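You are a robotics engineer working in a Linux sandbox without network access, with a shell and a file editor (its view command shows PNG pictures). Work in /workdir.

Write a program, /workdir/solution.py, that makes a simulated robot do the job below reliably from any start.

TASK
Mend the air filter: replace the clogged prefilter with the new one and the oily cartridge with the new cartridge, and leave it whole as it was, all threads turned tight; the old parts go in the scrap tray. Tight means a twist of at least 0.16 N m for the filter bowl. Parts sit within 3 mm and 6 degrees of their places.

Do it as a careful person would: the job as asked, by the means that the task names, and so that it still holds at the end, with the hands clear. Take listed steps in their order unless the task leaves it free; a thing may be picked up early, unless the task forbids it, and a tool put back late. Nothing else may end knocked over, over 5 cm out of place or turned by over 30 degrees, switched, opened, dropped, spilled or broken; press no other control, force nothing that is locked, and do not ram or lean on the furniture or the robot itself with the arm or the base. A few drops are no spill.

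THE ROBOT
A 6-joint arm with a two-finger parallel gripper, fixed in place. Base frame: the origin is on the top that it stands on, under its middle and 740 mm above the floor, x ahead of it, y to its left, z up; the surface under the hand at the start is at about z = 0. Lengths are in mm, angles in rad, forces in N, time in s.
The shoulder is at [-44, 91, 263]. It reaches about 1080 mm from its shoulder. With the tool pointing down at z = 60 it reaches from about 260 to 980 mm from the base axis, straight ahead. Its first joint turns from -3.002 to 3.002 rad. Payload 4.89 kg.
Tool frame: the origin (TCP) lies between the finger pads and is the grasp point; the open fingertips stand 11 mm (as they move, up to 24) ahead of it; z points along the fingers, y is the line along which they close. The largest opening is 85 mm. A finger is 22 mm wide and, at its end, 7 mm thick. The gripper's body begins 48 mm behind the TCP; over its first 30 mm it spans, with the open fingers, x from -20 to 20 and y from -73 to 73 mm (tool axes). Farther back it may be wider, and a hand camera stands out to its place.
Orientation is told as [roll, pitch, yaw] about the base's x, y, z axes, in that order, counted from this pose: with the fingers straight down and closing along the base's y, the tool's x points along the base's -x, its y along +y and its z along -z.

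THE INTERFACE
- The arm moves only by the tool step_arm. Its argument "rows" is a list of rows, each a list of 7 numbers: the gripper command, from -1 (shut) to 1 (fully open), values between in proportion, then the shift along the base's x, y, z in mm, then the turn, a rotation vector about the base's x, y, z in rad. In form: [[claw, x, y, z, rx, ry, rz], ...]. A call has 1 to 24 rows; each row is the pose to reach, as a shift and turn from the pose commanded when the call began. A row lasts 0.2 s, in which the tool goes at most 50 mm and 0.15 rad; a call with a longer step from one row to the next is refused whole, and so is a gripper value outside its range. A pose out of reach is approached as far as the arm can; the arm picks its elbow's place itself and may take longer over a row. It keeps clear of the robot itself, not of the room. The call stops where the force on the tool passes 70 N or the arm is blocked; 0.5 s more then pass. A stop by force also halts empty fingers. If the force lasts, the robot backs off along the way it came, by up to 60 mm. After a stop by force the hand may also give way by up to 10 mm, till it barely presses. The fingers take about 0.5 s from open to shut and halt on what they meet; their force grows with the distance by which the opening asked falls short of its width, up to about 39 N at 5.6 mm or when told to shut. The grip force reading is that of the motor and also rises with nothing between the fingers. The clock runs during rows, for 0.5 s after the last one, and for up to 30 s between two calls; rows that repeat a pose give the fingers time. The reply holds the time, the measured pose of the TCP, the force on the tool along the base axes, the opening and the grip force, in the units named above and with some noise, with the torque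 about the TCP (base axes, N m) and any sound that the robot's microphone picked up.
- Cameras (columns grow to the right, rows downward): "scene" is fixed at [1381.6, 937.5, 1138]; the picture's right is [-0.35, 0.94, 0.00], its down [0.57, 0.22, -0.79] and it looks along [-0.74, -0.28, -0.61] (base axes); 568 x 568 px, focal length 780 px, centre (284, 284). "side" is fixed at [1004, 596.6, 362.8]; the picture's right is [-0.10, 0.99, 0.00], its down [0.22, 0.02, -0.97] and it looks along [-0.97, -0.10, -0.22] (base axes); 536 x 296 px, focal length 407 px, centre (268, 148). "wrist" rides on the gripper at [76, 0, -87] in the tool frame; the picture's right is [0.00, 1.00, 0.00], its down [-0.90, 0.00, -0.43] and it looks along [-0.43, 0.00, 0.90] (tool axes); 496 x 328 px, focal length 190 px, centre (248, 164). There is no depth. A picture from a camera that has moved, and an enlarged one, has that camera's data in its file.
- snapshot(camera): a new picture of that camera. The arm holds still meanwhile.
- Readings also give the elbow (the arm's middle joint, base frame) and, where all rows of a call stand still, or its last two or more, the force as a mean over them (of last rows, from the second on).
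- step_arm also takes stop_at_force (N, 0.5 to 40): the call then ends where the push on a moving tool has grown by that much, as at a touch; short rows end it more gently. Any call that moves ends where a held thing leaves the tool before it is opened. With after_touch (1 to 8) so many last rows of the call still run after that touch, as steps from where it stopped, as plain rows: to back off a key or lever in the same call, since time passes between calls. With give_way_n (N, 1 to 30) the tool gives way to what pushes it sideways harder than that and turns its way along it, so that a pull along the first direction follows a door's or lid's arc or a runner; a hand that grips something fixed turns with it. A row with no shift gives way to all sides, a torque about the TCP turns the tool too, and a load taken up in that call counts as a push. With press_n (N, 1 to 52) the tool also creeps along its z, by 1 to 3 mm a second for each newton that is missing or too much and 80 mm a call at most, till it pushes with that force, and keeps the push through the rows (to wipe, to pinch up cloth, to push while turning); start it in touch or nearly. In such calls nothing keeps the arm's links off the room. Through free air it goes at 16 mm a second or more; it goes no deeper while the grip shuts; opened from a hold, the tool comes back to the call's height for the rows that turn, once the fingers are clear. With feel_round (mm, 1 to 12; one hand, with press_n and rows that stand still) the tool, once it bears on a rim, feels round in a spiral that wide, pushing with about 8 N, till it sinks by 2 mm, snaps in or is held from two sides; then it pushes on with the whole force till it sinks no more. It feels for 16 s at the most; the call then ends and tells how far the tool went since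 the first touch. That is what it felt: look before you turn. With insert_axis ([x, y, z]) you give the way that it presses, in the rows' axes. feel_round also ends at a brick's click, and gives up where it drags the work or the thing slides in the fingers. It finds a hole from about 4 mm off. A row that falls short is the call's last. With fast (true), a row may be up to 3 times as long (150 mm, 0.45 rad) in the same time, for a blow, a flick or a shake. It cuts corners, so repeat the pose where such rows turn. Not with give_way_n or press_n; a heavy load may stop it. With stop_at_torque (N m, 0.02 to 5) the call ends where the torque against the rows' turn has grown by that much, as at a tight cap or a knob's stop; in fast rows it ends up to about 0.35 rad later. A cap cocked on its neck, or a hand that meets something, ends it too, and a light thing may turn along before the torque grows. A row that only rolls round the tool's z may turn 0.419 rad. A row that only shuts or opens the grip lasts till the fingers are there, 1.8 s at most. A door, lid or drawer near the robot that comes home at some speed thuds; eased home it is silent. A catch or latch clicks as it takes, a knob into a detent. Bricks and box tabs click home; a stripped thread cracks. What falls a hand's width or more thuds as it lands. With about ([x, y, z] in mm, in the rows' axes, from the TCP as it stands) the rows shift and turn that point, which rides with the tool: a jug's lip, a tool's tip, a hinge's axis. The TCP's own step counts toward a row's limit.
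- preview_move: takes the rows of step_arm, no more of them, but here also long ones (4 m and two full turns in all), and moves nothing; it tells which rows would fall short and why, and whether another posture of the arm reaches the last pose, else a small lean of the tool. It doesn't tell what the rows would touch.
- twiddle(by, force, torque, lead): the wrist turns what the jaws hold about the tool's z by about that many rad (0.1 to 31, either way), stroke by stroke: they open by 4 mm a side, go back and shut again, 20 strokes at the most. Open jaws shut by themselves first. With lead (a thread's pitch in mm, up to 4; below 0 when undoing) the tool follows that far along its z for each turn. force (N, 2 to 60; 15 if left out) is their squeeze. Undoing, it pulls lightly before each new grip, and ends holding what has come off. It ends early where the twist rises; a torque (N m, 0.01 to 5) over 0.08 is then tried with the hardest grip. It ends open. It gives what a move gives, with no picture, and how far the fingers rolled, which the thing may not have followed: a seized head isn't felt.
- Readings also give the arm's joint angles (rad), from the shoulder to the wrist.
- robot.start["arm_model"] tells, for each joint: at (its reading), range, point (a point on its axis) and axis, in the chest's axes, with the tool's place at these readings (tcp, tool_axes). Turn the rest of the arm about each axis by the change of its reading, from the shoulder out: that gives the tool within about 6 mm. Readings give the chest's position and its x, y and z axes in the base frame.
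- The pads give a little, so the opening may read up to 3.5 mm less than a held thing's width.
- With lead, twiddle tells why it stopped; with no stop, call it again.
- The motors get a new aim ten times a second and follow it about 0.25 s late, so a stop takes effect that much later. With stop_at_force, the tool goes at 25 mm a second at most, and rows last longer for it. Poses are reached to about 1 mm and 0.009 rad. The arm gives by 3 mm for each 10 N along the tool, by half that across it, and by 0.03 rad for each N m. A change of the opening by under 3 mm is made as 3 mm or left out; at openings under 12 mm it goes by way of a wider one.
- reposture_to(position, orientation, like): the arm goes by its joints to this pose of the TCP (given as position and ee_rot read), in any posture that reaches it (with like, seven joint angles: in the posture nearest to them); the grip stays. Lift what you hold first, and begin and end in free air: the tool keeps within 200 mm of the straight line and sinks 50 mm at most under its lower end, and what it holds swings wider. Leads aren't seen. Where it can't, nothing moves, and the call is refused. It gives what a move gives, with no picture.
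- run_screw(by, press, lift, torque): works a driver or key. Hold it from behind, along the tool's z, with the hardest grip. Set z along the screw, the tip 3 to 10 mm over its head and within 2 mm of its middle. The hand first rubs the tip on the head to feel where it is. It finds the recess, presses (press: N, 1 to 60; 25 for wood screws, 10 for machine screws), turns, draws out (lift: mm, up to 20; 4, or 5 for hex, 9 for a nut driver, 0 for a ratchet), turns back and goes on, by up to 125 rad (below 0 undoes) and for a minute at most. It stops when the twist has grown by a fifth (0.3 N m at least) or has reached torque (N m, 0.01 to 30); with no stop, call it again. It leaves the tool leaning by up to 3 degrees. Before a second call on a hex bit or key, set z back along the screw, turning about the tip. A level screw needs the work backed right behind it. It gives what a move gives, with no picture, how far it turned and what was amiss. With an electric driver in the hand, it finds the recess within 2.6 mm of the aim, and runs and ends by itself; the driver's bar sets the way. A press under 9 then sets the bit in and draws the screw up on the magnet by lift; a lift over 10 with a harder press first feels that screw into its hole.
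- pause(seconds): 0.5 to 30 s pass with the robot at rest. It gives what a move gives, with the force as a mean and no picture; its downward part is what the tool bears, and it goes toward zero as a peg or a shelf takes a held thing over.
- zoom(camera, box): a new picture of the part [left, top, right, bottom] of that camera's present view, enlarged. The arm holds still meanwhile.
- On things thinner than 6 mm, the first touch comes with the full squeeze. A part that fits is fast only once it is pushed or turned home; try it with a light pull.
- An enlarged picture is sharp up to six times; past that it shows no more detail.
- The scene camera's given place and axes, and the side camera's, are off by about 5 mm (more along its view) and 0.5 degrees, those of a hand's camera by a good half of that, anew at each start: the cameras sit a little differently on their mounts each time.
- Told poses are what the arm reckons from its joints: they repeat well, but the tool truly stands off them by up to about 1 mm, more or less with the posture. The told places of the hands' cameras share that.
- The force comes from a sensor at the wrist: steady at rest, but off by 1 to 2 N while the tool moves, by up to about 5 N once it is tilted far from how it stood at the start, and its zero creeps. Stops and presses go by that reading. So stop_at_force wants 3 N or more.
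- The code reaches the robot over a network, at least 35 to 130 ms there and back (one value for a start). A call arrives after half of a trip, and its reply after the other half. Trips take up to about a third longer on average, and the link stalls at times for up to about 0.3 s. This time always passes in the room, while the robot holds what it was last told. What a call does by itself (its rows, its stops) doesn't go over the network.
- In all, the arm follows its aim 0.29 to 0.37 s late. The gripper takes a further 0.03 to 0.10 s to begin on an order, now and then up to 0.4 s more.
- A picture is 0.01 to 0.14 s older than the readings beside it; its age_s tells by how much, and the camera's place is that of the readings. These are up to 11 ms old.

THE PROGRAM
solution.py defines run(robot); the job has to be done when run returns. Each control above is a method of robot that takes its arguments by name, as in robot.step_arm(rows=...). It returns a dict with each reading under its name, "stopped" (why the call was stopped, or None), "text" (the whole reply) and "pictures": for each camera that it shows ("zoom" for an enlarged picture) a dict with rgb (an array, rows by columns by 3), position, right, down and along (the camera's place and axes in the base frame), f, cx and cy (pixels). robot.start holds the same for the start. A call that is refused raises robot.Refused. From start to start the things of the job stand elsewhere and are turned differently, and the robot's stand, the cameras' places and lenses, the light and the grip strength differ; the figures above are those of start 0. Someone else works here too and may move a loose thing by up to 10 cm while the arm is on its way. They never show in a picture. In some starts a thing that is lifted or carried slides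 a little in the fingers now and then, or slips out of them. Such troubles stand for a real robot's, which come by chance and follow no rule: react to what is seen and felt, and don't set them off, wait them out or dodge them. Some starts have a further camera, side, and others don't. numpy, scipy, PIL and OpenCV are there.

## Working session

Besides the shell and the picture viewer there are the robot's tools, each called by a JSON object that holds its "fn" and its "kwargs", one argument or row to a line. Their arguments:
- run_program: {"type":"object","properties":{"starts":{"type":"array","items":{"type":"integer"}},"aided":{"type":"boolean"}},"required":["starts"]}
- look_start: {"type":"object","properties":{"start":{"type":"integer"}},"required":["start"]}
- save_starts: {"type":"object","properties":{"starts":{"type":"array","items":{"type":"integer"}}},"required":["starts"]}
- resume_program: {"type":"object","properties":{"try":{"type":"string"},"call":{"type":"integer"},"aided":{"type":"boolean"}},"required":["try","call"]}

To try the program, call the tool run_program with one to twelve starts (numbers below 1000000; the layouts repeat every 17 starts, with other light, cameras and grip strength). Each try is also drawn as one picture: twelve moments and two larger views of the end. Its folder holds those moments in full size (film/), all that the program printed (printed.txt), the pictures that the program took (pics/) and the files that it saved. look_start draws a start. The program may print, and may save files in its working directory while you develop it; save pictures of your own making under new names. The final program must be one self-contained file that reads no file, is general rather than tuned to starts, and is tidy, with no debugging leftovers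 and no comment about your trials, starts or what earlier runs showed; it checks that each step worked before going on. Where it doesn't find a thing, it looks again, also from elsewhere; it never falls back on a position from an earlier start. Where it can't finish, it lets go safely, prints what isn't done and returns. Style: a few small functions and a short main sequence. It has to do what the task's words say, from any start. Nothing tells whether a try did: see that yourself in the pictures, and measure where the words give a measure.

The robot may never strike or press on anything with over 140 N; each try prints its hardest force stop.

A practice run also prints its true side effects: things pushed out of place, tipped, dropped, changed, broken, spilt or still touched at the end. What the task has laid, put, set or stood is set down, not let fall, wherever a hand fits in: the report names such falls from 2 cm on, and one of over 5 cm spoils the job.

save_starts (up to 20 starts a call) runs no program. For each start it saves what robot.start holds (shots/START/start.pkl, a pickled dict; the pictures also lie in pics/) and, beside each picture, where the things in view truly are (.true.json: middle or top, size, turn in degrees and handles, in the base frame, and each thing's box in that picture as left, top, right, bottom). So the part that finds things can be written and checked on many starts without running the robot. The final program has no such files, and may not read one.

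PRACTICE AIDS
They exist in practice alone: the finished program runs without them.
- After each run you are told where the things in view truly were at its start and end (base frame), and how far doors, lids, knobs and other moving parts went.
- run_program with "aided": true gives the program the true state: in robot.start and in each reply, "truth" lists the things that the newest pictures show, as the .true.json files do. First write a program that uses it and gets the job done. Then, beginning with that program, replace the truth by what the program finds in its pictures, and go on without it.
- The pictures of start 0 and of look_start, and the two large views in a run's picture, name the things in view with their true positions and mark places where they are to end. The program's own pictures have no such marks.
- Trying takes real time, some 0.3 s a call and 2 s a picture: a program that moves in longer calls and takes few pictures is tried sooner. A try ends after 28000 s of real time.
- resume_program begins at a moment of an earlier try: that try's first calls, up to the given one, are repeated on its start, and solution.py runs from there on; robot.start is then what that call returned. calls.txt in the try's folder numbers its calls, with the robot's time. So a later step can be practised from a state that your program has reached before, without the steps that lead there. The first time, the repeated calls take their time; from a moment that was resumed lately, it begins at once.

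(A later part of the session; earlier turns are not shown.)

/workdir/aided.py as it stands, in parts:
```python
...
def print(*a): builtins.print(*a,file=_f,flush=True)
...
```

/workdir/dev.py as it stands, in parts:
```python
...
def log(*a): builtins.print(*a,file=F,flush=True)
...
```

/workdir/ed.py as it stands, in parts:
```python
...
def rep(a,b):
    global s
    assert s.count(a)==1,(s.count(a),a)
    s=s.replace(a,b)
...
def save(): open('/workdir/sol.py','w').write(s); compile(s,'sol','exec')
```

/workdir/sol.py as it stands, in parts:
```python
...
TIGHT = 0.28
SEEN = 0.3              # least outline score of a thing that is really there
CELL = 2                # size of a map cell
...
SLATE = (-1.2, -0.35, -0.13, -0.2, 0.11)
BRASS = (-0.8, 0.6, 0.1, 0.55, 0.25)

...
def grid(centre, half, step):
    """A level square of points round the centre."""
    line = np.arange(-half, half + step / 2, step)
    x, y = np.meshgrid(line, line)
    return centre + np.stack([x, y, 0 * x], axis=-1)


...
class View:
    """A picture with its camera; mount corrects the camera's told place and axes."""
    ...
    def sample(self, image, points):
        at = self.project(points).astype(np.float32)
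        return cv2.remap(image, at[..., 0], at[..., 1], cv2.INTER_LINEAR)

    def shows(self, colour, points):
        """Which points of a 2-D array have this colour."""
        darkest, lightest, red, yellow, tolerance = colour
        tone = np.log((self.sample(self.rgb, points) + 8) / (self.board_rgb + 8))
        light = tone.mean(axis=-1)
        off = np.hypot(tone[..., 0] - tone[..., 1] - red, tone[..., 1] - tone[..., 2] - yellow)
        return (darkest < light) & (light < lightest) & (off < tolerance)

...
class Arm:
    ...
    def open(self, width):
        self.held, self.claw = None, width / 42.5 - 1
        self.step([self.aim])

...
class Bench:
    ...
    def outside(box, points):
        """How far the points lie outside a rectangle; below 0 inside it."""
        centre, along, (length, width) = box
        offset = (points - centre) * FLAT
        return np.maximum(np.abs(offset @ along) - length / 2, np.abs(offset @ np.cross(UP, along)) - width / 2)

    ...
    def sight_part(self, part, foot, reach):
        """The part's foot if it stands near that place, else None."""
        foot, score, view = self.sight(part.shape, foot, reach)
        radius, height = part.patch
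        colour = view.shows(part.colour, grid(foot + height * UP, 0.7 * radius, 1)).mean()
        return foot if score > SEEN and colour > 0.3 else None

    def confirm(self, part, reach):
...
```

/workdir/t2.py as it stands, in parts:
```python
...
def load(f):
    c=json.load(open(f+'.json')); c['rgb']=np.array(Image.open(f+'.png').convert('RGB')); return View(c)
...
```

```bash
cd /workdir; cat dev.py; cat rep.py; cat show.py; cat ed.py; ls; ls runs
```

```text
import sys,os,shutil,traceback,importlib.util,pickle,builtins
import numpy as np, cv2
spec=importlib.util.spec_from_file_location('sol','/workdir/sol.py'); sol=importlib.util.module_from_spec(spec); sys.modules['sol']=sol; spec.loader.exec_module(sol)
np.set_printoptions(precision=2,suppress=True,linewidth=200)
F=open('out.txt','w')
def log(*a): builtins.print(*a,file=F,flush=True)
def stack(n=2): 
    fs=[f.name for f in traceback.extract_stack() if f.filename.endswith('sol.py') and f.name not in('step','move','<genexpr>','attempt','run')]
    return '>'.join(fs)
ST=dict(n=0,truth=[],pics=[],t=0)
class Proxy:
    def __init__(s,r): s.r=r; s.start=r.start; s.Refused=r.Refused
    def __getattr__(s,name):
        def call(**k):
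            o=getattr(s.r,name)(**k); ST['n']+=1
            if 'truth' in o and name!='step_arm': ST['truth']=o['truth']
            if name=='step_arm':
                ST['t']=o['time_s']
                log(ST['n'],'M',stack(),len(k['rows']),{a:b for a,b in k.items() if a!='rows'} or '','t',o['time_s'],o['position'],o['ee_rot'],'F',o['force'],'T',o['torque'][2],'w',o['grip_width'],'j',o['joint angles'][-1],('STOP '+o['stopped'][:70]) if o['stopped'] else '',o.get('heard',''),'SHORT' if any(x.startswith('out of reach') for x in o) else '')
            elif name=='preview_move':
                if 'every row is in reach' not in o: log(ST['n'],'V',stack(),o['text'][:90])
            else:
                p=list(o['pictures'].values())[0]; ST['pics'].append(dict(n=ST['n'],tag=stack(),pic=p,truth=o.get('truth')))
                if name=='snapshot': log(ST['n'],'P',stack())
            return o
        return call
def wrapfit():
    old=sol.Bench.sight
    def sight(self,shape,foot,reach,*a,**k):
        f,sc,v=r=old(self,shape,foot,reach,*a,**k)
        ST['pics'][-1].update(shape=shape,guess=foot,foot=f,score=sc,mount=self.mount,board=self.board_rgb,args=(a,k))
        near=[t for t in ST['truth'] if 'centre' in t]
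        t=min(near,key=lambda t:np.linalg.norm((np.array(t['centre'])-f)[:2])) if near else None
        log(ST['n'],'S',stack(),'foot',f,'moved',(f-foot)[:2],'score %.2f'%sc,t and (t['name'],(f-np.array(t['centre']))[:2],t['tilt']))
        return r
    sol.Bench.sight=sight
    for name in ('fit_mount','rectangle','spot_head'):
        def mk(name,o):
            def w(*a):
                r=o(*a); log('  ',name,' '.join(str(np.round(x,3 if name=='fit_mount' else 1).tolist()) for x in r) if r is not None else None); return r
            return w
        setattr(sol,name,mk(name,getattr(sol,name)))
    def pr(*a):
        builtins.print(ST['n'],*a); log(ST['n'],'SAY',*a)
    sol.print=pr
def run(robot):
    wrapfit()
    try: sol.run(Proxy(robot))
    finally:
        builtins.print('calls',ST['n'],'t',ST['t'])
        pickle.dump(ST['pics'],open('log.pkl','wb'))
import sys,glob,re,numpy as np,collections
S=collections.defaultdict(list)
for d in sorted(glob.glob(f'runs/{sys.argv[1]}_start*')):
    L=open(d+'/out.txt').read().split('\n'); o=[]
    for i,l in enumerate(L):
        m=re.match(r'\d+ S (\S+) foot.*moved \[(.*?)\] score (\S+) (.*)',l)
        if m: S[re.sub(r'.*?>(search|confirm|sight_post|sight_held).*',r'\1',m[1])].append(float(m[3]))
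        if 'fit_mount' in l: o.append('cal '+l.split()[-1])
        if 'screw_on>screw' in l and 'screw_on' not in L[i+1]: o.append('T'+re.search(r' T (\S+)',l)[1])
        if re.search(r'(screw_on|slide_on|snap_on)>touch.*STOP',l):
            f=eval(re.search(r' F (\[.*?\])',l)[1]); z=eval(re.search(r't [\d.]+ (\[.*?\])',l)[1])[2]; o.append('%s z%.0f f%.1f'%(re.search(r'(\w+)_on',l)[1][:2],z,np.hypot(*f[:2])))
        if 'snap' in l.split(' j ')[-1] and ' M ' in l: o.append('!')
        if 'SHORT' in l: o.append('SHORT')
    print(d[9:],' '.join(o))
for k,v in S.items(): v=np.array(v); print(k,len(v),'low',np.sort(v[v<.3])[::-1][:6],'ok',np.sort(v[v>=.3])[:6],np.median(v))
import sys,pickle; from sol import *
from PIL import Image
L={r['n']:r for r in pickle.load(open(f'runs/{sys.argv[1]}/log.pkl','rb'))}; ims=[]
for n in sys.argv[2:]:
    r=L[int(n)]; im=np.ascontiguousarray(r['pic']['rgb'][:328,:496].copy())
    if 'shape' in r:
        v=View(r['pic'],r['mount'],r['board']); ax=r['args'][0][0] if r['args'][0] else r['args'][1].get('axis',UP)
        for q in v.project(outline(r['shape'],v,r['foot'],ax)[0]).round().astype(int):
            if 0<=q[0]<496 and 0<=q[1]<328: im[q[1],q[0]]=(0,255,0)
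    cv2.putText(im,n+' %.2f'%r.get('score',0),(5,15),0,.5,(255,255,0)); ims.append(im)
c=min(3,len(ims)); ims+=[ims[0]*0]*(-len(ims)%c)
Image.fromarray(np.vstack([np.hstack(ims[i:i+c]) for i in range(0,len(ims),c)])).save('/tmp/a.png')
s=open('/workdir/sol.py').read()
def rep(a,b):
    global s
    assert s.count(a)==1,(s.count(a),a)
    s=s.replace(a,b)
def between(a,b,new):
    global s
    i=s.index(a); j=s.index(b,i); s=s[:i]+new+s[j:]
def save(): open('/workdir/sol.py','w').write(s); compile(s,'sol','exec')
__pycache__
aided.py
chk.py
data.py
dev.py
ed.py
eng.py
ex.py
mont.py
mounts.pkl
pics
rep.py
runs
shots
show.py
sol.py
solution.py
start0
t1.py
t2.py
t3.py
t4.py
t5.py
t6.py
t7.py
t8.py
002_start0
003_start0
004_start0
005_start0
006_start0
007_start0
008_start0
009_start1
009_start10
009_start2
009_start7
010_start1
010_start2
010_start7
011_start0
012_start11
012_start12
012_start13
012_start14
012_start15
012_start16
012_start3
012_start4
012_start5
012_start6
012_start8
012_start9
013_start0
013_start7
014_start0
014_start10
014_start6
015_start0
016_start10
016_start4
017_start10
017_start4
```

```bash
cd /workdir && grep -n " S \|SAY" runs/017_start10/out.txt | tail -30 | cut -c1-220; cat > /tmp/c.py <<'E'
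import sys,pickle,glob; sys.path.insert(0,'/workdir'); from sol import *
for d in sorted(glob.glob('/workdir/runs/01[67]_start*')):
    L=pickle.load(open(d+'/log.pkl','rb'))
    for r in L:
        if 'shape' in r and r['shape'][0][0]==6.4 and r['score']>.35:
            v=View(r['pic'],r['mount'],r['board'])
            h=r['shape'][0][2]-86.8+88
            p=grid(r['foot']+h*UP,4.2,1)
            tone=np.log((v.sample(v.rgb,p)+8)/(v.board_rgb+8)).reshape(-1,3)
            l=tone.mean(1); print(d[-12:],r['n'],'%.2f'%r['score'],np.percentile(l,[10,50,90]).round(2),np.percentile(tone[:,0]-tone[:,1],[10,50,90]).round(2),np.percentile(tone[:,1]-tone[:,2],[10,50,90]).round(2),v.shows(BRASS,p).mean().round(2))
E
python /tmp/c.py
```

```text
210:231 SAY Trying again: the bowl is not where it was.
214:236 S mount>fetch>search>sight_part foot [ 434.22 -212.7     6.  ] moved [-2.05  0.45] score 0.14 ('baffle', array([42.22,  0.3 ]), 0)
215:237 S mount>fetch>search>sight_part foot [ 739.82 -156.2     0.  ] moved [7.55 2.95] score 0.07 ('new cartridge', array([239.82, 179.8 ]), 0)
216:238 S mount>fetch>search>sight_part foot [ 738.17 -204.85    0.  ] moved [ 7.9 -1.7] score 0.08 ('new cartridge', array([238.17, 131.15]), 0)
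217:239 S mount>fetch>search>sight_part foot [ 272.57 -212.45    6.  ] moved [8.3 0.7] score 0.16 ('baffle', array([-35.43,   0.55]), 0)
221:244 S mount>fetch>search>sight_part foot [ 433.67 -214.      6.  ] moved [-2.6   1.15] score 0.15 ('new prefilter', array([41.67, -0.  ]), 0)
222:245 S mount>fetch>search>sight_part foot [ 393.52 -331.55    6.  ] moved [ 1.25 -2.4 ] score 0.70 ('filter bowl', array([ 0.52, -1.55]), 0)
223:246 S mount>fetch>search>sight_part foot [ 267.52 -214.2     6.  ] moved [3.25 0.95] score 0.16 ('baffle', array([-40.48,  -1.2 ]), 0)
226:250 S mount>fetch>search>sight_part foot [ 271.52 -213.15    6.  ] moved [7.25 0.  ] score 0.28 ('baffle', array([-36.48,  -0.15]), 0)
227:251 S mount>fetch>search>sight_part foot [ 450.77 -215.5     6.  ] moved [-3.5  -0.35] score 0.18 ('new prefilter', array([58.77, -1.5 ]), 0)
228:252 S mount>fetch>search>sight_part foot [ 393.57 -331.3     6.  ] moved [ 1.3  -4.15] score 0.74 ('filter bowl', array([ 0.57, -1.3 ]), 0)
229:253 S mount>fetch>search>sight_part foot [ 811.97 -198.15    0.  ] moved [3.7 7. ] score 0.15 ('new cartridge', array([311.97, 137.85]), 0)
233:258 S mount>fetch>search>sight_part foot [ 272.17 -214.65    6.  ] moved [ 7.9 -1.5] score 0.30 ('baffle', array([-35.83,  -1.65]), 0)
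236:262 S mount>fetch>take_from_bench>confirm>sight_part foot [ 284.17 -227.2     6.  ] moved [ 12.   -12.55] score 0.20 ('baffle', array([-23.83, -14.2 ]), 0)
237:262 SAY Trying again: the bowl is not where it was.
241:267 S mount>fetch>search>sight_part foot [ 273.82 -207.4     6.  ] moved [9.55 5.75] score 0.17 ('baffle', array([-34.18,   5.6 ]), 0)
242:268 S mount>fetch>search>sight_part foot [ 737.52 -204.65    0.  ] moved [ 9.25 -7.5 ] score 0.08 ('new cartridge', array([237.52, 131.35]), 0)
243:269 S mount>fetch>search>sight_part foot [ 433.92 -212.65    6.  ] moved [-2.35  0.5 ] score 0.14 ('baffle', array([41.92,  0.35]), 0)
244:270 S mount>fetch>search>sight_part foot [ 739.82 -156.15    0.  ] moved [9.55 7.  ] score 0.07 ('new cartridge', array([239.82, 179.85]), 0)
248:275 S mount>fetch>search>sight_part foot [ 393.32 -331.2     6.  ] moved [ 1.05 -2.05] score 0.70 ('filter bowl', array([ 0.32, -1.2 ]), 0)
249:276 S mount>fetch>search>sight_part foot [ 267.37 -213.95    6.  ] moved [ 3.1 -0.8] score 0.16 ('baffle', array([-40.63,  -0.95]), 0)
250:277 S mount>fetch>search>sight_part foot [ 428.17 -221.15    6.  ] moved [-8.1 -8. ] score 0.14 ('new prefilter', array([36.17, -7.15]), 0)
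251:278 S mount>fetch>search>sight_part foot [ 738.32 -203.4     0.  ] moved [ 8.05 -0.25] score 0.06 ('new cartridge', array([238.32, 132.6 ]), 0)
254:282 S mount>fetch>search>sight_part foot [ 271.62 -213.2     6.  ] moved [ 7.35 -0.05] score 0.27 ('baffle', array([-36.38,  -0.2 ]), 0)
255:283 S mount>fetch>search>sight_part foot [ 451.12 -215.15    6.  ] moved [-3.15  0.  ] score 0.19 ('new prefilter', array([59.12, -1.15]), 0)
256:284 S mount>fetch>search>sight_part foot [ 393.72 -331.2     6.  ] moved [-0.55 -2.05] score 0.73 ('filter bowl', array([ 0.72, -1.2 ]), 0)
257:285 S mount>fetch>search>sight_part foot [ 812.02 -197.8     0.  ] moved [3.75 7.35] score 0.15 ('new cartridge', array([312.02, 138.2 ]), 0)
261:290 S mount>fetch>search>sight_part foot [ 272.47 -213.45    6.  ] moved [ 8.2 -0.3] score 0.30 ('baffle', array([-35.53,  -0.45]), 0)
264:294 S mount>fetch>take_from_bench>confirm>sight_part foot [ 281.47 -201.85    6.  ] moved [ 9.  11.6] score 0.17 ('baffle', array([-26.53,  11.15]), 0)
265:294 SAY Stopped, because the bowl is not where it was. Not done: replace the prefilter, replace the cartridge.
s/016_start4 49 0.51 [-0.89 -0.25  0.18] [0.07 0.11 0.28] [0.5  0.58 0.92] 0.75
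/017_start10 43 0.56 [-0.88 -0.24  0.1 ] [0.07 0.1  0.3 ] [0.44 0.57 0.99] 0.65
/017_start10 162 0.71 [-0.68  0.45  0.46] [-0.1  -0.09  0.27] [0.22 0.25 0.9 ] 0.23
/017_start10 168 0.69 [-0.76  0.43  0.44] [-0.1  -0.08  0.26] [0.17 0.19 0.92] 0.21
/017_start10 191 0.69 [-0.75  0.4   0.41] [-0.1  -0.08  0.26] [0.18 0.19 0.95] 0.21
/017_start10 213 0.70 [-0.64  0.48  0.49] [-0.12 -0.11  0.27] [0.18 0.2  0.87] 0.22
/017_start10 245 0.70 [-0.81  0.47  0.48] [-0.1  -0.09  0.26] [0.18 0.2  0.95] 0.19
/017_start10 252 0.74 [-0.76  0.4   0.5 ] [-0.12 -0.06  0.3 ] [0.15 0.23 0.98] 0.23
/017_start10 275 0.70 [-0.6   0.49  0.5 ] [-0.12 -0.12  0.24] [0.14 0.16 0.92] 0.2
/017_start10 284 0.73 [-0.85  0.35  0.44] [-0.1  -0.04  0.31] [0.18 0.24 1.04] 0.22
s/017_start4 49 0.52 [-0.9  -0.27  0.12] [0.08 0.11 0.28] [0.51 0.58 0.92] 0.74
s/017_start4 179 0.63 [-0.7   0.1   0.17] [0.06 0.07 0.25] [0.49 0.56 0.92] 0.86
s/017_start4 181 0.66 [-0.9  -0.04  0.25] [0.06 0.09 0.3 ] [0.48 0.56 1.01] 0.75
s/017_start4 185 0.62 [-1.56 -1.03 -0.34] [0.06 0.18 0.27] [0.34 0.66 0.91] 0.11
s/017_start4 189 0.51 [-1.26 -0.77 -0.21] [0.06 0.13 0.17] [0.34 0.63 0.74] 0.47
s/017_start4 275 0.50 [-0.83 -0.53  0.17] [0.05 0.12 0.28] [0.52 0.6  0.9 ] 0.78
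s/017_start4 398 0.65 [-0.56  0.22  0.27] [0.06 0.07 0.25] [0.46 0.56 0.93] 0.86
s/017_start4 400 0.65 [-0.93 -0.09  0.23] [0.05 0.09 0.29] [0.48 0.56 0.98] 0.75
s/017_start4 404 0.62 [-1.48 -0.94 -0.29] [-0.06  0.13  0.23] [0.24 0.54 0.79] 0.16
s/017_start4 409 0.51 [-1.19 -0.67 -0.28] [0.08 0.14 0.17] [0.33 0.6  0.7 ] 0.58
```

```bash
cd /workdir && python show.py 017_start10 162 168 235 243 248 256; python - <<'E'
import pickle
L=pickle.load(open('/workdir/runs/017_start10/log.pkl','rb'))
print([(r['n'],r['tag'].split('>')[-2:]) for r in L if 230<r['n']<260 and 'shape' not in r])
E
```

```text
[(235, ['look_down_on', 'snapshot']), (243, ['look_down_on', 'snapshot']), (249, ['look_down_on', 'snapshot']), (257, ['look_down_on', 'snapshot'])]Traceback (most recent call last):
  File "/workdir/show.py", line 5, in <module>
    r=L[int(n)]; im=np.ascontiguousarray(r['pic']['rgb'][:328,:496].copy())
      ~^^^^^^^^
KeyError: 248
```

```bash
cd /workdir && python show.py 017_start10 162 168 235 243 249 257
```

```text
(no output)
```

View /tmp/a.png

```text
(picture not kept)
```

```bash
cd /workdir && python - <<'E'
from ed import *
rep("BRASS = (-0.8, 0.6, 0.1, 0.55, 0.25)","BRASS = (-1.6, 0.8, 0.1, 0.58, 0.44)")
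rep("SEEN = 0.3              #","SEEN = 0.33             #")
rep("""        return foot if score > SEEN and colour > 0.3 else None
""","""        beside_head = self.outside((self.centre, self.along, (190, 56)), foot) > part.radius - 5
        return foot if score > SEEN and colour > 0.3 and beside_head else None
""")
save()
E
python /tmp/c.py | awk '{print $NF}' | tr '\n' ' '; cp dev.py solution.py
```

```text
0.93 0.84 0.91 0.63 0.8 0.46 0.74 0.44 0.33 0.52 0.94 0.94 0.86 0.85 0.94 0.93 0.95 0.88 0.88 0.98 
```

{"fn": "run_program", "kwargs": {
  "starts": [17,18,19,20,21,22,23,24,25,26,27,28],
  "aided": true
}}

```text
start 17: the program ran to its end; ended at 797 s after 476 calls; force stops 0; side effects: none; picture: runs/018_start17/film.png
truly, at the start (base frame, mm): new prefilter middle [1.0, 368.0, 23.0], turned -68.0 degrees; new cartridge middle [146.0, 616.0, 23.0], turned -91.0 degrees; baffle middle [173.0, 474.0, 107.0], turned 45.0 degrees; filter bowl middle [173.0, 474.0, 104.0], turned 45.0 degrees; baffle middle [233.0, 534.0, 107.0], turned 45.0 degrees; filter bowl middle [233.0, 534.0, 104.0], turned 45.0 degrees; clogged prefilter middle [173.0, 474.0, 82.0], turned 45.0 degrees; oily cartridge middle [233.0, 534.0, 82.0], turned 45.0 degrees; f scrap top [277.0, 734.0, 10.0], turned 45.0 degrees; filter head middle [203.0, 504.0, 57.0], turned 45.0 degrees; air filter board middle [171.0, 536.0, 3.0], turned 45.0 degrees; air filter leaflet middle [-41.0, 712.0, 133.0], turned 45.0 degrees
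truly, at the end (base frame, mm): new prefilter middle [172.0, 475.0, 82.0], turned -103.0 degrees; new cartridge middle [232.0, 535.0, 82.0], turned 67.0 degrees; baffle middle [173.0, 475.0, 107.0], turned 46.0 degrees; filter bowl middle [173.0, 475.0, 104.0], turned 127.0 degrees; baffle middle [232.0, 534.0, 107.0], turned 45.0 degrees; filter bowl middle [232.0, 534.0, 104.0], turned 128.0 degrees; clogged prefilter middle [262.0, 714.0, 27.0], turned 45.0 degrees; oily cartridge middle [292.0, 745.0, 27.0], turned -135.0 degrees; f scrap top [277.0, 734.0, 10.0], turned 45.0 degrees; filter head middle [202.0, 505.0, 57.0], turned 45.0 degrees; air filter board middle [171.0, 536.0, 3.0], turned 45.0 degrees; scrap tray middle [277.0, 734.0, 20.0], turned 45.0 degrees; air filter leaflet middle [-41.0, 712.0, 133.0], turned 45.0 degrees
calls 476 t 797.2

start 18: the program ran to its end; ended at 905 s after 553 calls; force stops 0; side effects: none; picture: runs/018_start18/film.png
truly, at the start (base frame, mm): new prefilter middle [93.0, 412.0, 23.0], turned 158.0 degrees; new cartridge middle [53.0, 435.0, 23.0], turned -126.0 degrees; baffle middle [173.0, 475.0, 107.0], turned 45.0 degrees; filter bowl middle [173.0, 475.0, 104.0], turned 45.0 degrees; baffle middle [233.0, 534.0, 107.0], turned 45.0 degrees; filter bowl middle [233.0, 534.0, 104.0], turned 45.0 degrees; clogged prefilter middle [173.0, 475.0, 82.0], turned 45.0 degrees; oily cartridge middle [233.0, 534.0, 82.0], turned 45.0 degrees; f scrap top [277.0, 734.0, 10.0], turned 45.0 degrees; air filter leaflet middle [-75.0, 660.0, 133.0], turned 47.0 degrees; air filter board middle [171.0, 536.0, 3.0], turned 45.0 degrees; filter head middle [203.0, 504.0, 57.0], turned 45.0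 degrees; scrap tray middle [277.0, 734.0, 20.0], turned 45.0 degrees
truly, at the end (base frame, mm): new prefilter middle [175.0, 476.0, 82.0], turned -169.0 degrees; new cartridge middle [235.0, 535.0, 82.0], turned 22.0 degrees; baffle middle [175.0, 476.0, 107.0], turned 45.0 degrees; filter bowl middle [175.0, 476.0, 104.0], turned 123.0 degrees; baffle middle [235.0, 535.0, 107.0], turned 51.0 degrees; filter bowl middle [235.0, 535.0, 104.0], turned -153.0 degrees; clogged prefilter middle [260.0, 713.0, 27.0], turned 45.0 degrees; oily cartridge middle [292.0, 745.0, 27.0], turned -135.0 degrees; f scrap top [278.0, 735.0, 10.0], turned 45.0 degrees; filter head middle [205.0, 505.0, 57.0], turned 45.0 degrees; air filter board middle [172.0, 537.0, 3.0], turned 45.0 degrees; scrap tray middle [278.0, 735.0, 20.0], turned 45.0 degrees; air filter leaflet middle [-75.0, 660.0, 133.0], turned 47.0 degrees
369 Trying again: the baffle sits askew in the fingers.
412 Trying again: the bowl sits askew in the fingers.
435 Trying again: the bowl sits askew in the fingers.
calls 553 t 904.9

start 19: the program ran to its end; ended at 763 s after 465 calls; force stops 0; side effects: none; picture: runs/018_start19/film.png
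truly, at the start (base frame, mm): new prefilter middle [443.0, -296.0, 23.0], turned 140.0 degrees; new cartridge middle [381.0, -477.0, 23.0], turned 18.0 degrees; baffle middle [263.0, -508.0, 107.0], turned -90.0 degrees; filter bowl middle [263.0, -508.0, 104.0], turned -90.0 degrees; baffle middle [263.0, -592.0, 107.0], turned -90.0 degrees; filter bowl middle [263.0, -592.0, 104.0], turned -90.0 degrees; clogged prefilter middle [263.0, -508.0, 82.0], turned -90.0 degrees; oily cartridge middle [263.0, -592.0, 82.0], turned -90.0 degrees; f scrap top [373.0, -765.0, 10.0], turned -90.0 degrees; filter head middle [263.0, -550.0, 57.0], turned -90.0 degrees; air filter board middle [308.0, -550.0, 3.0], turned -90.0 degrees
truly, at the end (base frame, mm): new prefilter middle [263.0, -508.0, 82.0], turned 50.0 degrees; new cartridge middle [263.0, -593.0, 82.0], turned 170.0 degrees; baffle middle [263.0, -508.0, 107.0], turned -90.0 degrees; filter bowl middle [263.0, -508.0, 104.0], turned -4.0 degrees; baffle middle [263.0, -592.0, 107.0], turned -89.0 degrees; filter bowl middle [263.0, -592.0, 104.0], turned -4.0 degrees; clogged prefilter middle [370.0, -781.0, 27.0], turned -90.0 degrees; oily cartridge middle [370.0, -737.0, 27.0], turned 94.0 degrees; f scrap top [373.0, -765.0, 10.0], turned -90.0 degrees; filter head middle [263.0, -550.0, 57.0], turned -90.0 degrees; air filter board middle [308.0, -550.0, 3.0], turned -90.0 degrees; scrap tray middle [373.0, -765.0, 20.0], turned -90.0 degrees; air filter leaflet middle [569.0, -551.0, 133.0], turned -90.0 degrees
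calls 465 t 763.0

start 20: the program ran to its end; ended at 983 s after 589 calls; force stops 0; side effects: none; picture: runs/018_start20/film.png
truly, at the start (base frame, mm): new prefilter middle [84.0, 364.0, 23.0], turned 95.0 degrees; new cartridge middle [16.0, 532.0, 23.0], turned 174.0 degrees; baffle middle [173.0, 475.0, 107.0], turned 45.0 degrees; filter bowl middle [173.0, 475.0, 104.0], turned 45.0 degrees; baffle middle [233.0, 534.0, 107.0], turned 45.0 degrees; filter bowl middle [233.0, 534.0, 104.0], turned 45.0 degrees; clogged prefilter middle [173.0, 475.0, 82.0], turned 45.0 degrees; oily cartridge middle [233.0, 534.0, 82.0], turned 45.0 degrees; f scrap top [277.0, 734.0, 10.0], turned 45.0 degrees; filter head middle [203.0, 504.0, 57.0], turned 45.0 degrees; air filter board middle [171.0, 536.0, 3.0], turned 45.0 degrees; scrap tray middle [277.0, 734.0, 20.0], turned 45.0 degrees; air filter leaflet middle [-3.0, 737.0, 133.0], turned 43.0 degrees
truly, at the end (base frame, mm): new prefilter middle [172.0, 475.0, 82.0], turned 69.0 degrees; new cartridge middle [232.0, 535.0, 82.0], turned -24.0 degrees; baffle middle [172.0, 475.0, 107.0], turned 45.0 degrees; filter bowl middle [172.0, 475.0, 104.0], turned 130.0 degrees; baffle middle [232.0, 534.0, 107.0], turned 45.0 degrees; filter bowl middle [232.0, 534.0, 104.0], turned 126.0 degrees; clogged prefilter middle [260.0, 714.0, 27.0], turned 45.0 degrees; oily cartridge middle [291.0, 745.0, 27.0], turned -135.0 degrees; f scrap top [277.0, 734.0, 10.0], turned 45.0 degrees; filter head middle [202.0, 505.0, 57.0], turned 45.0 degrees; air filter board middle [171.0, 536.0, 3.0], turned 45.0 degrees; scrap tray middle [277.0, 734.0, 20.0], turned 45.0 degrees; air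 filter leaflet middle [-3.0, 737.0, 133.0], turned 43.0 degrees
361 Trying again: the new cartridge sits askew in the fingers.
384 Trying again: the new cartridge sits askew in the fingers.
407 Trying again: the new cartridge sits askew in the fingers.
430 Trying again: the new cartridge sits askew in the fingers.
453 Trying again: the new cartridge sits askew in the fingers.
calls 589 t 983.0

start 21: the program ran to its end; ended at 789 s after 482 calls; force stops 0; side effects: none; picture: runs/018_start21/film.png
truly, at the start (base frame, mm): new prefilter middle [64.0, 355.0, 23.0], turned 68.0 degrees; new cartridge middle [-74.0, 477.0, 23.0], turned 148.0 degrees; baffle middle [173.0, 474.0, 107.0], turned 45.0 degrees; filter bowl middle [173.0, 474.0, 104.0], turned 45.0 degrees; baffle middle [233.0, 534.0, 107.0], turned 45.0 degrees; filter bowl middle [233.0, 534.0, 104.0], turned 45.0 degrees; clogged prefilter middle [173.0, 474.0, 82.0], turned 45.0 degrees; oily cartridge middle [233.0, 534.0, 82.0], turned 45.0 degrees; f scrap top [277.0, 734.0, 10.0], turned 45.0 degrees; air filter leaflet middle [-1.0, 751.0, 133.0], turned 45.0 degrees; air filter board middle [171.0, 536.0, 3.0], turned 45.0 degrees; filter head middle [203.0, 504.0, 57.0], turned 45.0 degrees; scrap tray middle [277.0, 734.0, 20.0], turned 45.0 degrees
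truly, at the end (base frame, mm): new prefilter middle [174.0, 474.0, 82.0], turned 33.0 degrees; new cartridge middle [233.0, 533.0, 82.0], turned -121.0 degrees; baffle middle [173.0, 474.0, 107.0], turned 40.0 degrees; filter bowl middle [173.0, 474.0, 104.0], turned 128.0 degrees; baffle middle [233.0, 533.0, 107.0], turned 45.0 degrees; filter bowl middle [233.0, 533.0, 104.0], turned 130.0 degrees; clogged prefilter middle [260.0, 713.0, 27.0], turned 45.0 degrees; oily cartridge middle [290.0, 743.0, 27.0], turned -135.0 degrees; f scrap top [277.0, 734.0, 10.0], turned 45.0 degrees; filter head middle [203.0, 504.0, 57.0], turned 45.0 degrees; air filter board middle [171.0, 536.0, 3.0], turned 45.0 degrees; scrap tray middle [277.0, 734.0, 20.0], turned 45.0 degrees; air filter leaflet middle [-1.0, 751.0, 133.0], turned 45.0 degrees
152 Trying again: the baffle is not where it was.
calls 482 t 788.5

start 22: the program ran to its end; ended at 801 s after 501 calls; force stops 0; side effects: none; picture: runs/018_start22/film.png
truly, at the start (base frame, mm): new prefilter middle [127.0, 392.0, 23.0], turned 67.0 degrees; new cartridge middle [-2.0, 525.0, 23.0], turned -34.0 degrees; baffle middle [173.0, 474.0, 107.0], turned 45.0 degrees; filter bowl middle [173.0, 474.0, 104.0], turned 45.0 degrees; baffle middle [233.0, 534.0, 107.0], turned 45.0 degrees; filter bowl middle [233.0, 534.0, 104.0], turned 45.0 degrees; clogged prefilter middle [173.0, 474.0, 82.0], turned 45.0 degrees; oily cartridge middle [233.0, 534.0, 82.0], turned 45.0 degrees; f scrap top [277.0, 734.0, 10.0], turned 45.0 degrees; air filter leaflet middle [-18.0, 719.0, 133.0], turned 45.0 degrees; pad box middle [-126.0, 119.0, 14.0], turned 133.0 degrees
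truly, at the end (base frame, mm): new prefilter middle [175.0, 475.0, 82.0], turned 56.0 degrees; new cartridge middle [235.0, 534.0, 82.0], turned 107.0 degrees; baffle middle [175.0, 475.0, 107.0], turned 45.0 degrees; filter bowl middle [175.0, 475.0, 104.0], turned -71.0 degrees; baffle middle [235.0, 534.0, 107.0], turned 45.0 degrees; filter bowl middle [235.0, 534.0, 104.0], turned 130.0 degrees; clogged prefilter middle [263.0, 713.0, 27.0], turned 46.0 degrees; oily cartridge middle [295.0, 744.0, 27.0], turned -135.0 degrees; f scrap top [278.0, 734.0, 10.0], turned 45.0 degrees; filter head middle [205.0, 504.0, 57.0], turned 45.0 degrees; air filter board middle [172.0, 536.0, 3.0], turned 45.0 degrees; scrap tray middle [278.0, 734.0, 20.0], turned 45.0 degrees; air filter leaflet middle [-18.0, 719.0, 133.0], turned 45.0 degrees
372 Trying again: the new cartridge is not where it was.
calls 501 t 801.4

start 23: the program ran to its end; ended at 810 s after 469 calls; force stops 0; side effects: none; picture: runs/018_start23/film.png
truly, at the start (base frame, mm): new prefilter middle [165.0, -322.0, 23.0], turned 88.0 degrees; new cartridge middle [354.0, -367.0, 23.0], turned 159.0 degrees; baffle middle [213.0, -458.0, 107.0], turned -90.0 degrees; filter bowl middle [213.0, -458.0, 104.0], turned -90.0 degrees; baffle middle [213.0, -542.0, 107.0], turned -90.0 degrees; filter bowl middle [213.0, -542.0, 104.0], turned -90.0 degrees; clogged prefilter middle [213.0, -458.0, 82.0], turned -90.0 degrees; oily cartridge middle [213.0, -542.0, 82.0], turned -90.0 degrees; f scrap top [323.0, -715.0, 10.0], turned -90.0 degrees; filter head middle [213.0, -500.0, 57.0], turned -90.0 degrees; air filter board middle [258.0, -500.0, 3.0], turned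 -90.0 degrees; scrap tray middle [323.0, -715.0, 20.0], turned -90.0 degrees
truly, at the end (base frame, mm): new prefilter middle [213.0, -458.0, 82.0], turned 77.0 degrees; new cartridge middle [213.0, -542.0, 82.0], turned -43.0 degrees; baffle middle [213.0, -458.0, 107.0], turned -90.0 degrees; filter bowl middle [213.0, -458.0, 104.0], turned -5.0 degrees; baffle middle [214.0, -542.0, 107.0], turned -87.0 degrees; filter bowl middle [214.0, -542.0, 104.0], turned -4.0 degrees; clogged prefilter middle [320.0, -731.0, 27.0], turned -91.0 degrees; oily cartridge middle [320.0, -689.0, 27.0], turned 99.0 degrees; f scrap top [323.0, -715.0, 10.0], turned -90.0 degrees; filter head middle [214.0, -500.0, 57.0], turned -90.0 degrees; air filter board middle [258.0, -500.0, 3.0], turned -90.0 degrees; scrap tray middle [323.0, -715.0, 20.0], turned -90.0 degrees; air filter leaflet middle [524.0, -494.0, 133.0], turned -89.0 degrees
calls 469 t 809.8

start 24: the program ran to its end; ended at 782 s after 475 calls; force stops 0; side effects: none; picture: runs/018_start24/film.png
truly, at the start (base frame, mm): new prefilter middle [571.0, -240.0, 23.0], turned 30.0 degrees; new cartridge middle [391.0, -399.0, 23.0], turned -151.0 degrees; baffle middle [392.0, -263.0, 107.0], turned 180.0 degrees; filter bowl middle [392.0, -263.0, 104.0], turned 180.0 degrees; baffle middle [308.0, -263.0, 107.0], turned 180.0 degrees; filter bowl middle [308.0, -263.0, 104.0], turned 180.0 degrees; clogged prefilter middle [392.0, -263.0, 82.0], turned 180.0 degrees; oily cartridge middle [308.0, -263.0, 82.0], turned 180.0 degrees; f scrap top [135.0, -373.0, 10.0], turned 180.0 degrees; filter head middle [350.0, -263.0, 57.0], turned 180.0 degrees; air filter board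 middle [350.0, -308.0, 3.0], turned 180.0 degrees; pad box middle [855.0, -223.0, 14.0], turned -92.0 degrees
truly, at the end (base frame, mm): new prefilter middle [393.0, -263.0, 82.0], turned -51.0 degrees; new cartridge middle [309.0, -264.0, 82.0], turned -5.0 degrees; baffle middle [392.0, -263.0, 107.0], turned 180.0 degrees; filter bowl middle [392.0, -263.0, 104.0], turned -66.0 degrees; baffle middle [308.0, -263.0, 107.0], turned -180.0 degrees; filter bowl middle [308.0, -263.0, 104.0], turned -98.0 degrees; clogged prefilter middle [163.0, -370.0, 27.0], turned 0.0 degrees; oily cartridge middle [118.0, -370.0, 27.0], turned 9.0 degrees; f scrap top [135.0, -373.0, 10.0], turned 180.0 degrees; filter head middle [350.0, -263.0, 57.0], turned 180.0 degrees; air filter board middle [350.0, -308.0, 3.0], turned 180.0 degrees; scrap tray middle [135.0, -373.0, 20.0], turned 180.0 degrees; air filter leaflet middle [340.0, -573.0, 133.0], turned 179.0 degrees
calls 475 t 781.7

start 25: the program ran to its end; ended at 777 s after 473 calls; force stops 0; side effects: none; picture: runs/018_start25/film.png
truly, at the start (base frame, mm): new prefilter middle [52.0, 423.0, 23.0], turned -140.0 degrees; new cartridge middle [148.0, 585.0, 23.0], turned -172.0 degrees; baffle middle [173.0, 474.0, 107.0], turned 45.0 degrees; filter bowl middle [173.0, 474.0, 104.0], turned 45.0 degrees; baffle middle [233.0, 534.0, 107.0], turned 45.0 degrees; filter bowl middle [233.0, 534.0, 104.0], turned 45.0 degrees; clogged prefilter middle [173.0, 474.0, 82.0], turned 45.0 degrees; oily cartridge middle [233.0, 534.0, 82.0], turned 45.0 degrees; f scrap top [277.0, 734.0, 10.0], turned 45.0 degrees
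truly, at the end (base frame, mm): new prefilter middle [173.0, 476.0, 82.0], turned -174.0 degrees; new cartridge middle [233.0, 534.0, 82.0], turned 86.0 degrees; baffle middle [173.0, 476.0, 107.0], turned 44.0 degrees; filter bowl middle [173.0, 476.0, 104.0], turned 126.0 degrees; baffle middle [233.0, 534.0, 107.0], turned 53.0 degrees; filter bowl middle [233.0, 534.0, 104.0], turned 120.0 degrees; clogged prefilter middle [258.0, 712.0, 27.0], turned 53.0 degrees; oily cartridge middle [290.0, 743.0, 27.0], turned -141.0 degrees; f scrap top [277.0, 735.0, 10.0], turned 45.0 degrees; filter head middle [203.0, 505.0, 57.0], turned 45.0 degrees; air filter board middle [171.0, 537.0, 3.0], turned 45.0 degrees; scrap tray middle [277.0, 735.0, 20.0], turned 45.0 degrees; air filter leaflet middle [-49.0, 695.0, 133.0], turned 42.0 degrees
365 Trying again: the baffle slipped out of the fingers.
calls 473 t 776.8

start 26: the program ran to its end; ended at 1048 s after 630 calls; force stops 0; side effects: none; picture: runs/018_start26/film.png
truly, at the start (base frame, mm): new prefilter middle [432.0, -309.0, 23.0], turned 4.0 degrees; new cartridge middle [404.0, -403.0, 23.0], turned 149.0 degrees; baffle middle [263.0, -508.0, 107.0], turned -90.0 degrees; filter bowl middle [263.0, -508.0, 104.0], turned -90.0 degrees; baffle middle [263.0, -592.0, 107.0], turned -90.0 degrees; filter bowl middle [263.0, -592.0, 104.0], turned -90.0 degrees; clogged prefilter middle [263.0, -508.0, 82.0], turned -90.0 degrees; oily cartridge middle [263.0, -592.0, 82.0], turned -90.0 degrees; f scrap top [373.0, -765.0, 10.0], turned -90.0 degrees; air filter leaflet middle [581.0, -557.0, 133.0], turned -91.0 degrees; filter head middle [263.0, -550.0, 57.0],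 turned -90.0 degrees; air filter board middle [308.0, -550.0, 3.0], turned -90.0 degrees; pad box middle [223.0, -45.0, 14.0], turned -2.0 degrees
truly, at the end (base frame, mm): new prefilter middle [265.0, -509.0, 82.0], turned -74.0 degrees; new cartridge middle [264.0, -594.0, 82.0], turned -73.0 degrees; baffle middle [265.0, -509.0, 107.0], turned -90.0 degrees; filter bowl middle [265.0, -509.0, 104.0], turned 114.0 degrees; baffle middle [265.0, -593.0, 107.0], turned -89.0 degrees; filter bowl middle [380.0, -551.0, 54.0], turned 7.0 degrees; clogged prefilter middle [371.0, -784.0, 27.0], turned -90.0 degrees; oily cartridge middle [372.0, -743.0, 27.0], turned 100.0 degrees; f scrap top [373.0, -766.0, 10.0], turned -90.0 degrees; filter head middle [265.0, -551.0, 57.0], turned -90.0 degrees; air filter board middle [308.0, -551.0, 3.0], turned -90.0 degrees; air filter leaflet middle [581.0, -557.0, 133.0], turned -91.0 degrees; scrap tray middle [373.0, -766.0, 20.0], turned -90.0 degrees
181 Trying again: the bowl missed its thread.
400 Trying again: the new cartridge sits askew in the fingers.
422 Trying again: the new cartridge sits askew in the fingers.
464 Trying again: the baffle sits askew in the fingers.
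507 Trying again: the bowl sits askew in the fingers.
530 Trying again: the bowl sits askew in the fingers.
553 Trying again: the bowl sits askew in the fingers.
576 Trying again: the bowl sits askew in the fingers.
599 Trying again: the bowl sits askew in the fingers.
630 Stopped, because the bowl sits askew in the fingers. Not done: replace the cartridge.
calls 630 t 1047.4

start 27: the program ran to its end; ended at 784 s after 498 calls; force stops 0; side effects: none; picture: runs/018_start27/film.png
truly, at the start (base frame, mm): new prefilter middle [576.0, -376.0, 23.0], turned 3.0 degrees; new cartridge middle [500.0, -336.0, 23.0], turned -144.0 degrees; baffle middle [392.0, -213.0, 107.0], turned 180.0 degrees; filter bowl middle [392.0, -213.0, 104.0], turned 180.0 degrees; baffle middle [308.0, -213.0, 107.0], turned 180.0 degrees; filter bowl middle [308.0, -213.0, 104.0], turned 180.0 degrees; clogged prefilter middle [392.0, -213.0, 82.0], turned 180.0 degrees; oily cartridge middle [308.0, -213.0, 82.0], turned 180.0 degrees; f scrap top [135.0, -323.0, 10.0], turned 180.0 degrees; air filter leaflet middle [322.0, -523.0, 133.0], turned 177.0 degrees; filter head middle [350.0, -213.0, 57.0], turned 180.0 degrees; air filter board middle [350.0, -258.0, 3.0], turned 180.0 degrees; scrap tray middle [135.0, -323.0, 20.0], turned 180.0 degrees
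truly, at the end (base frame, mm): new prefilter middle [392.0, -213.0, 82.0], turned -111.0 degrees; new cartridge middle [307.0, -213.0, 82.0], turned -75.0 degrees; baffle middle [391.0, -213.0, 107.0], turned 180.0 degrees; filter bowl middle [391.0, -213.0, 104.0], turned -104.0 degrees; baffle middle [307.0, -213.0, 107.0], turned 175.0 degrees; filter bowl middle [307.0, -213.0, 104.0], turned -96.0 degrees; clogged prefilter middle [162.0, -321.0, 27.0], turned 8.0 degrees; oily cartridge middle [119.0, -321.0, 27.0], turned 0.0 degrees; f scrap top [135.0, -323.0, 10.0], turned 180.0 degrees; filter head middle [349.0, -213.0, 57.0], turned 180.0 degrees; air filter board middle [350.0, -258.0, 3.0], turned 180.0 degrees; scrap tray middle [135.0, -323.0, 20.0], turned 180.0 degrees; air filter leaflet middle [322.0, -523.0, 133.0], turned 177.0 degrees
calls 498 t 784.1

start 28: the program ran to its end; ended at 764 s after 479 calls; force stops 0; side effects: none; picture: runs/018_start28/film.png
truly, at the start (base frame, mm): new prefilter middle [432.0, -294.0, 23.0], turned 161.0 degrees; new cartridge middle [430.0, -422.0, 23.0], turned -174.0 degrees; baffle middle [263.0, -508.0, 107.0], turned -90.0 degrees; filter bowl middle [263.0, -508.0, 104.0], turned -90.0 degrees; baffle middle [263.0, -592.0, 107.0], turned -90.0 degrees; filter bowl middle [263.0, -592.0, 104.0], turned -90.0 degrees; clogged prefilter middle [263.0, -508.0, 82.0], turned -90.0 degrees; oily cartridge middle [263.0, -592.0, 82.0], turned -90.0 degrees; f scrap top [373.0, -765.0, 10.0], turned -90.0 degrees; filter head middle [263.0, -550.0, 57.0], turned -90.0 degrees; air filter leaflet middle [575.0, -552.0, 133.0], turned -92.0 degrees; air filter board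 middle [308.0, -550.0, 3.0], turned -90.0 degrees; pad box middle [223.0, -45.0, 14.0], turned -2.0 degrees
truly, at the end (base frame, mm): new prefilter middle [264.0, -508.0, 82.0], turned 82.0 degrees; new cartridge middle [263.0, -593.0, 82.0], turned -77.0 degrees; baffle middle [264.0, -508.0, 107.0], turned -66.0 degrees; filter bowl middle [264.0, -508.0, 104.0], turned 7.0 degrees; baffle middle [263.0, -592.0, 107.0], turned -89.0 degrees; filter bowl middle [263.0, -592.0, 104.0], turned -5.0 degrees; clogged prefilter middle [371.0, -782.0, 27.0], turned -90.0 degrees; oily cartridge middle [372.0, -739.0, 27.0], turned 94.0 degrees; f scrap top [374.0, -765.0, 10.0], turned -90.0 degrees; filter head middle [264.0, -550.0, 57.0], turned -90.0 degrees; air filter board middle [308.0, -550.0, 3.0], turned -90.0 degrees; scrap tray middle [374.0, -765.0, 20.0], turned -90.0 degrees; air filter leaflet middle [575.0, -552.0, 133.0], turned -92.0 degrees
154 Trying again: the baffle is not where it was.
calls 479 t 763.9
```

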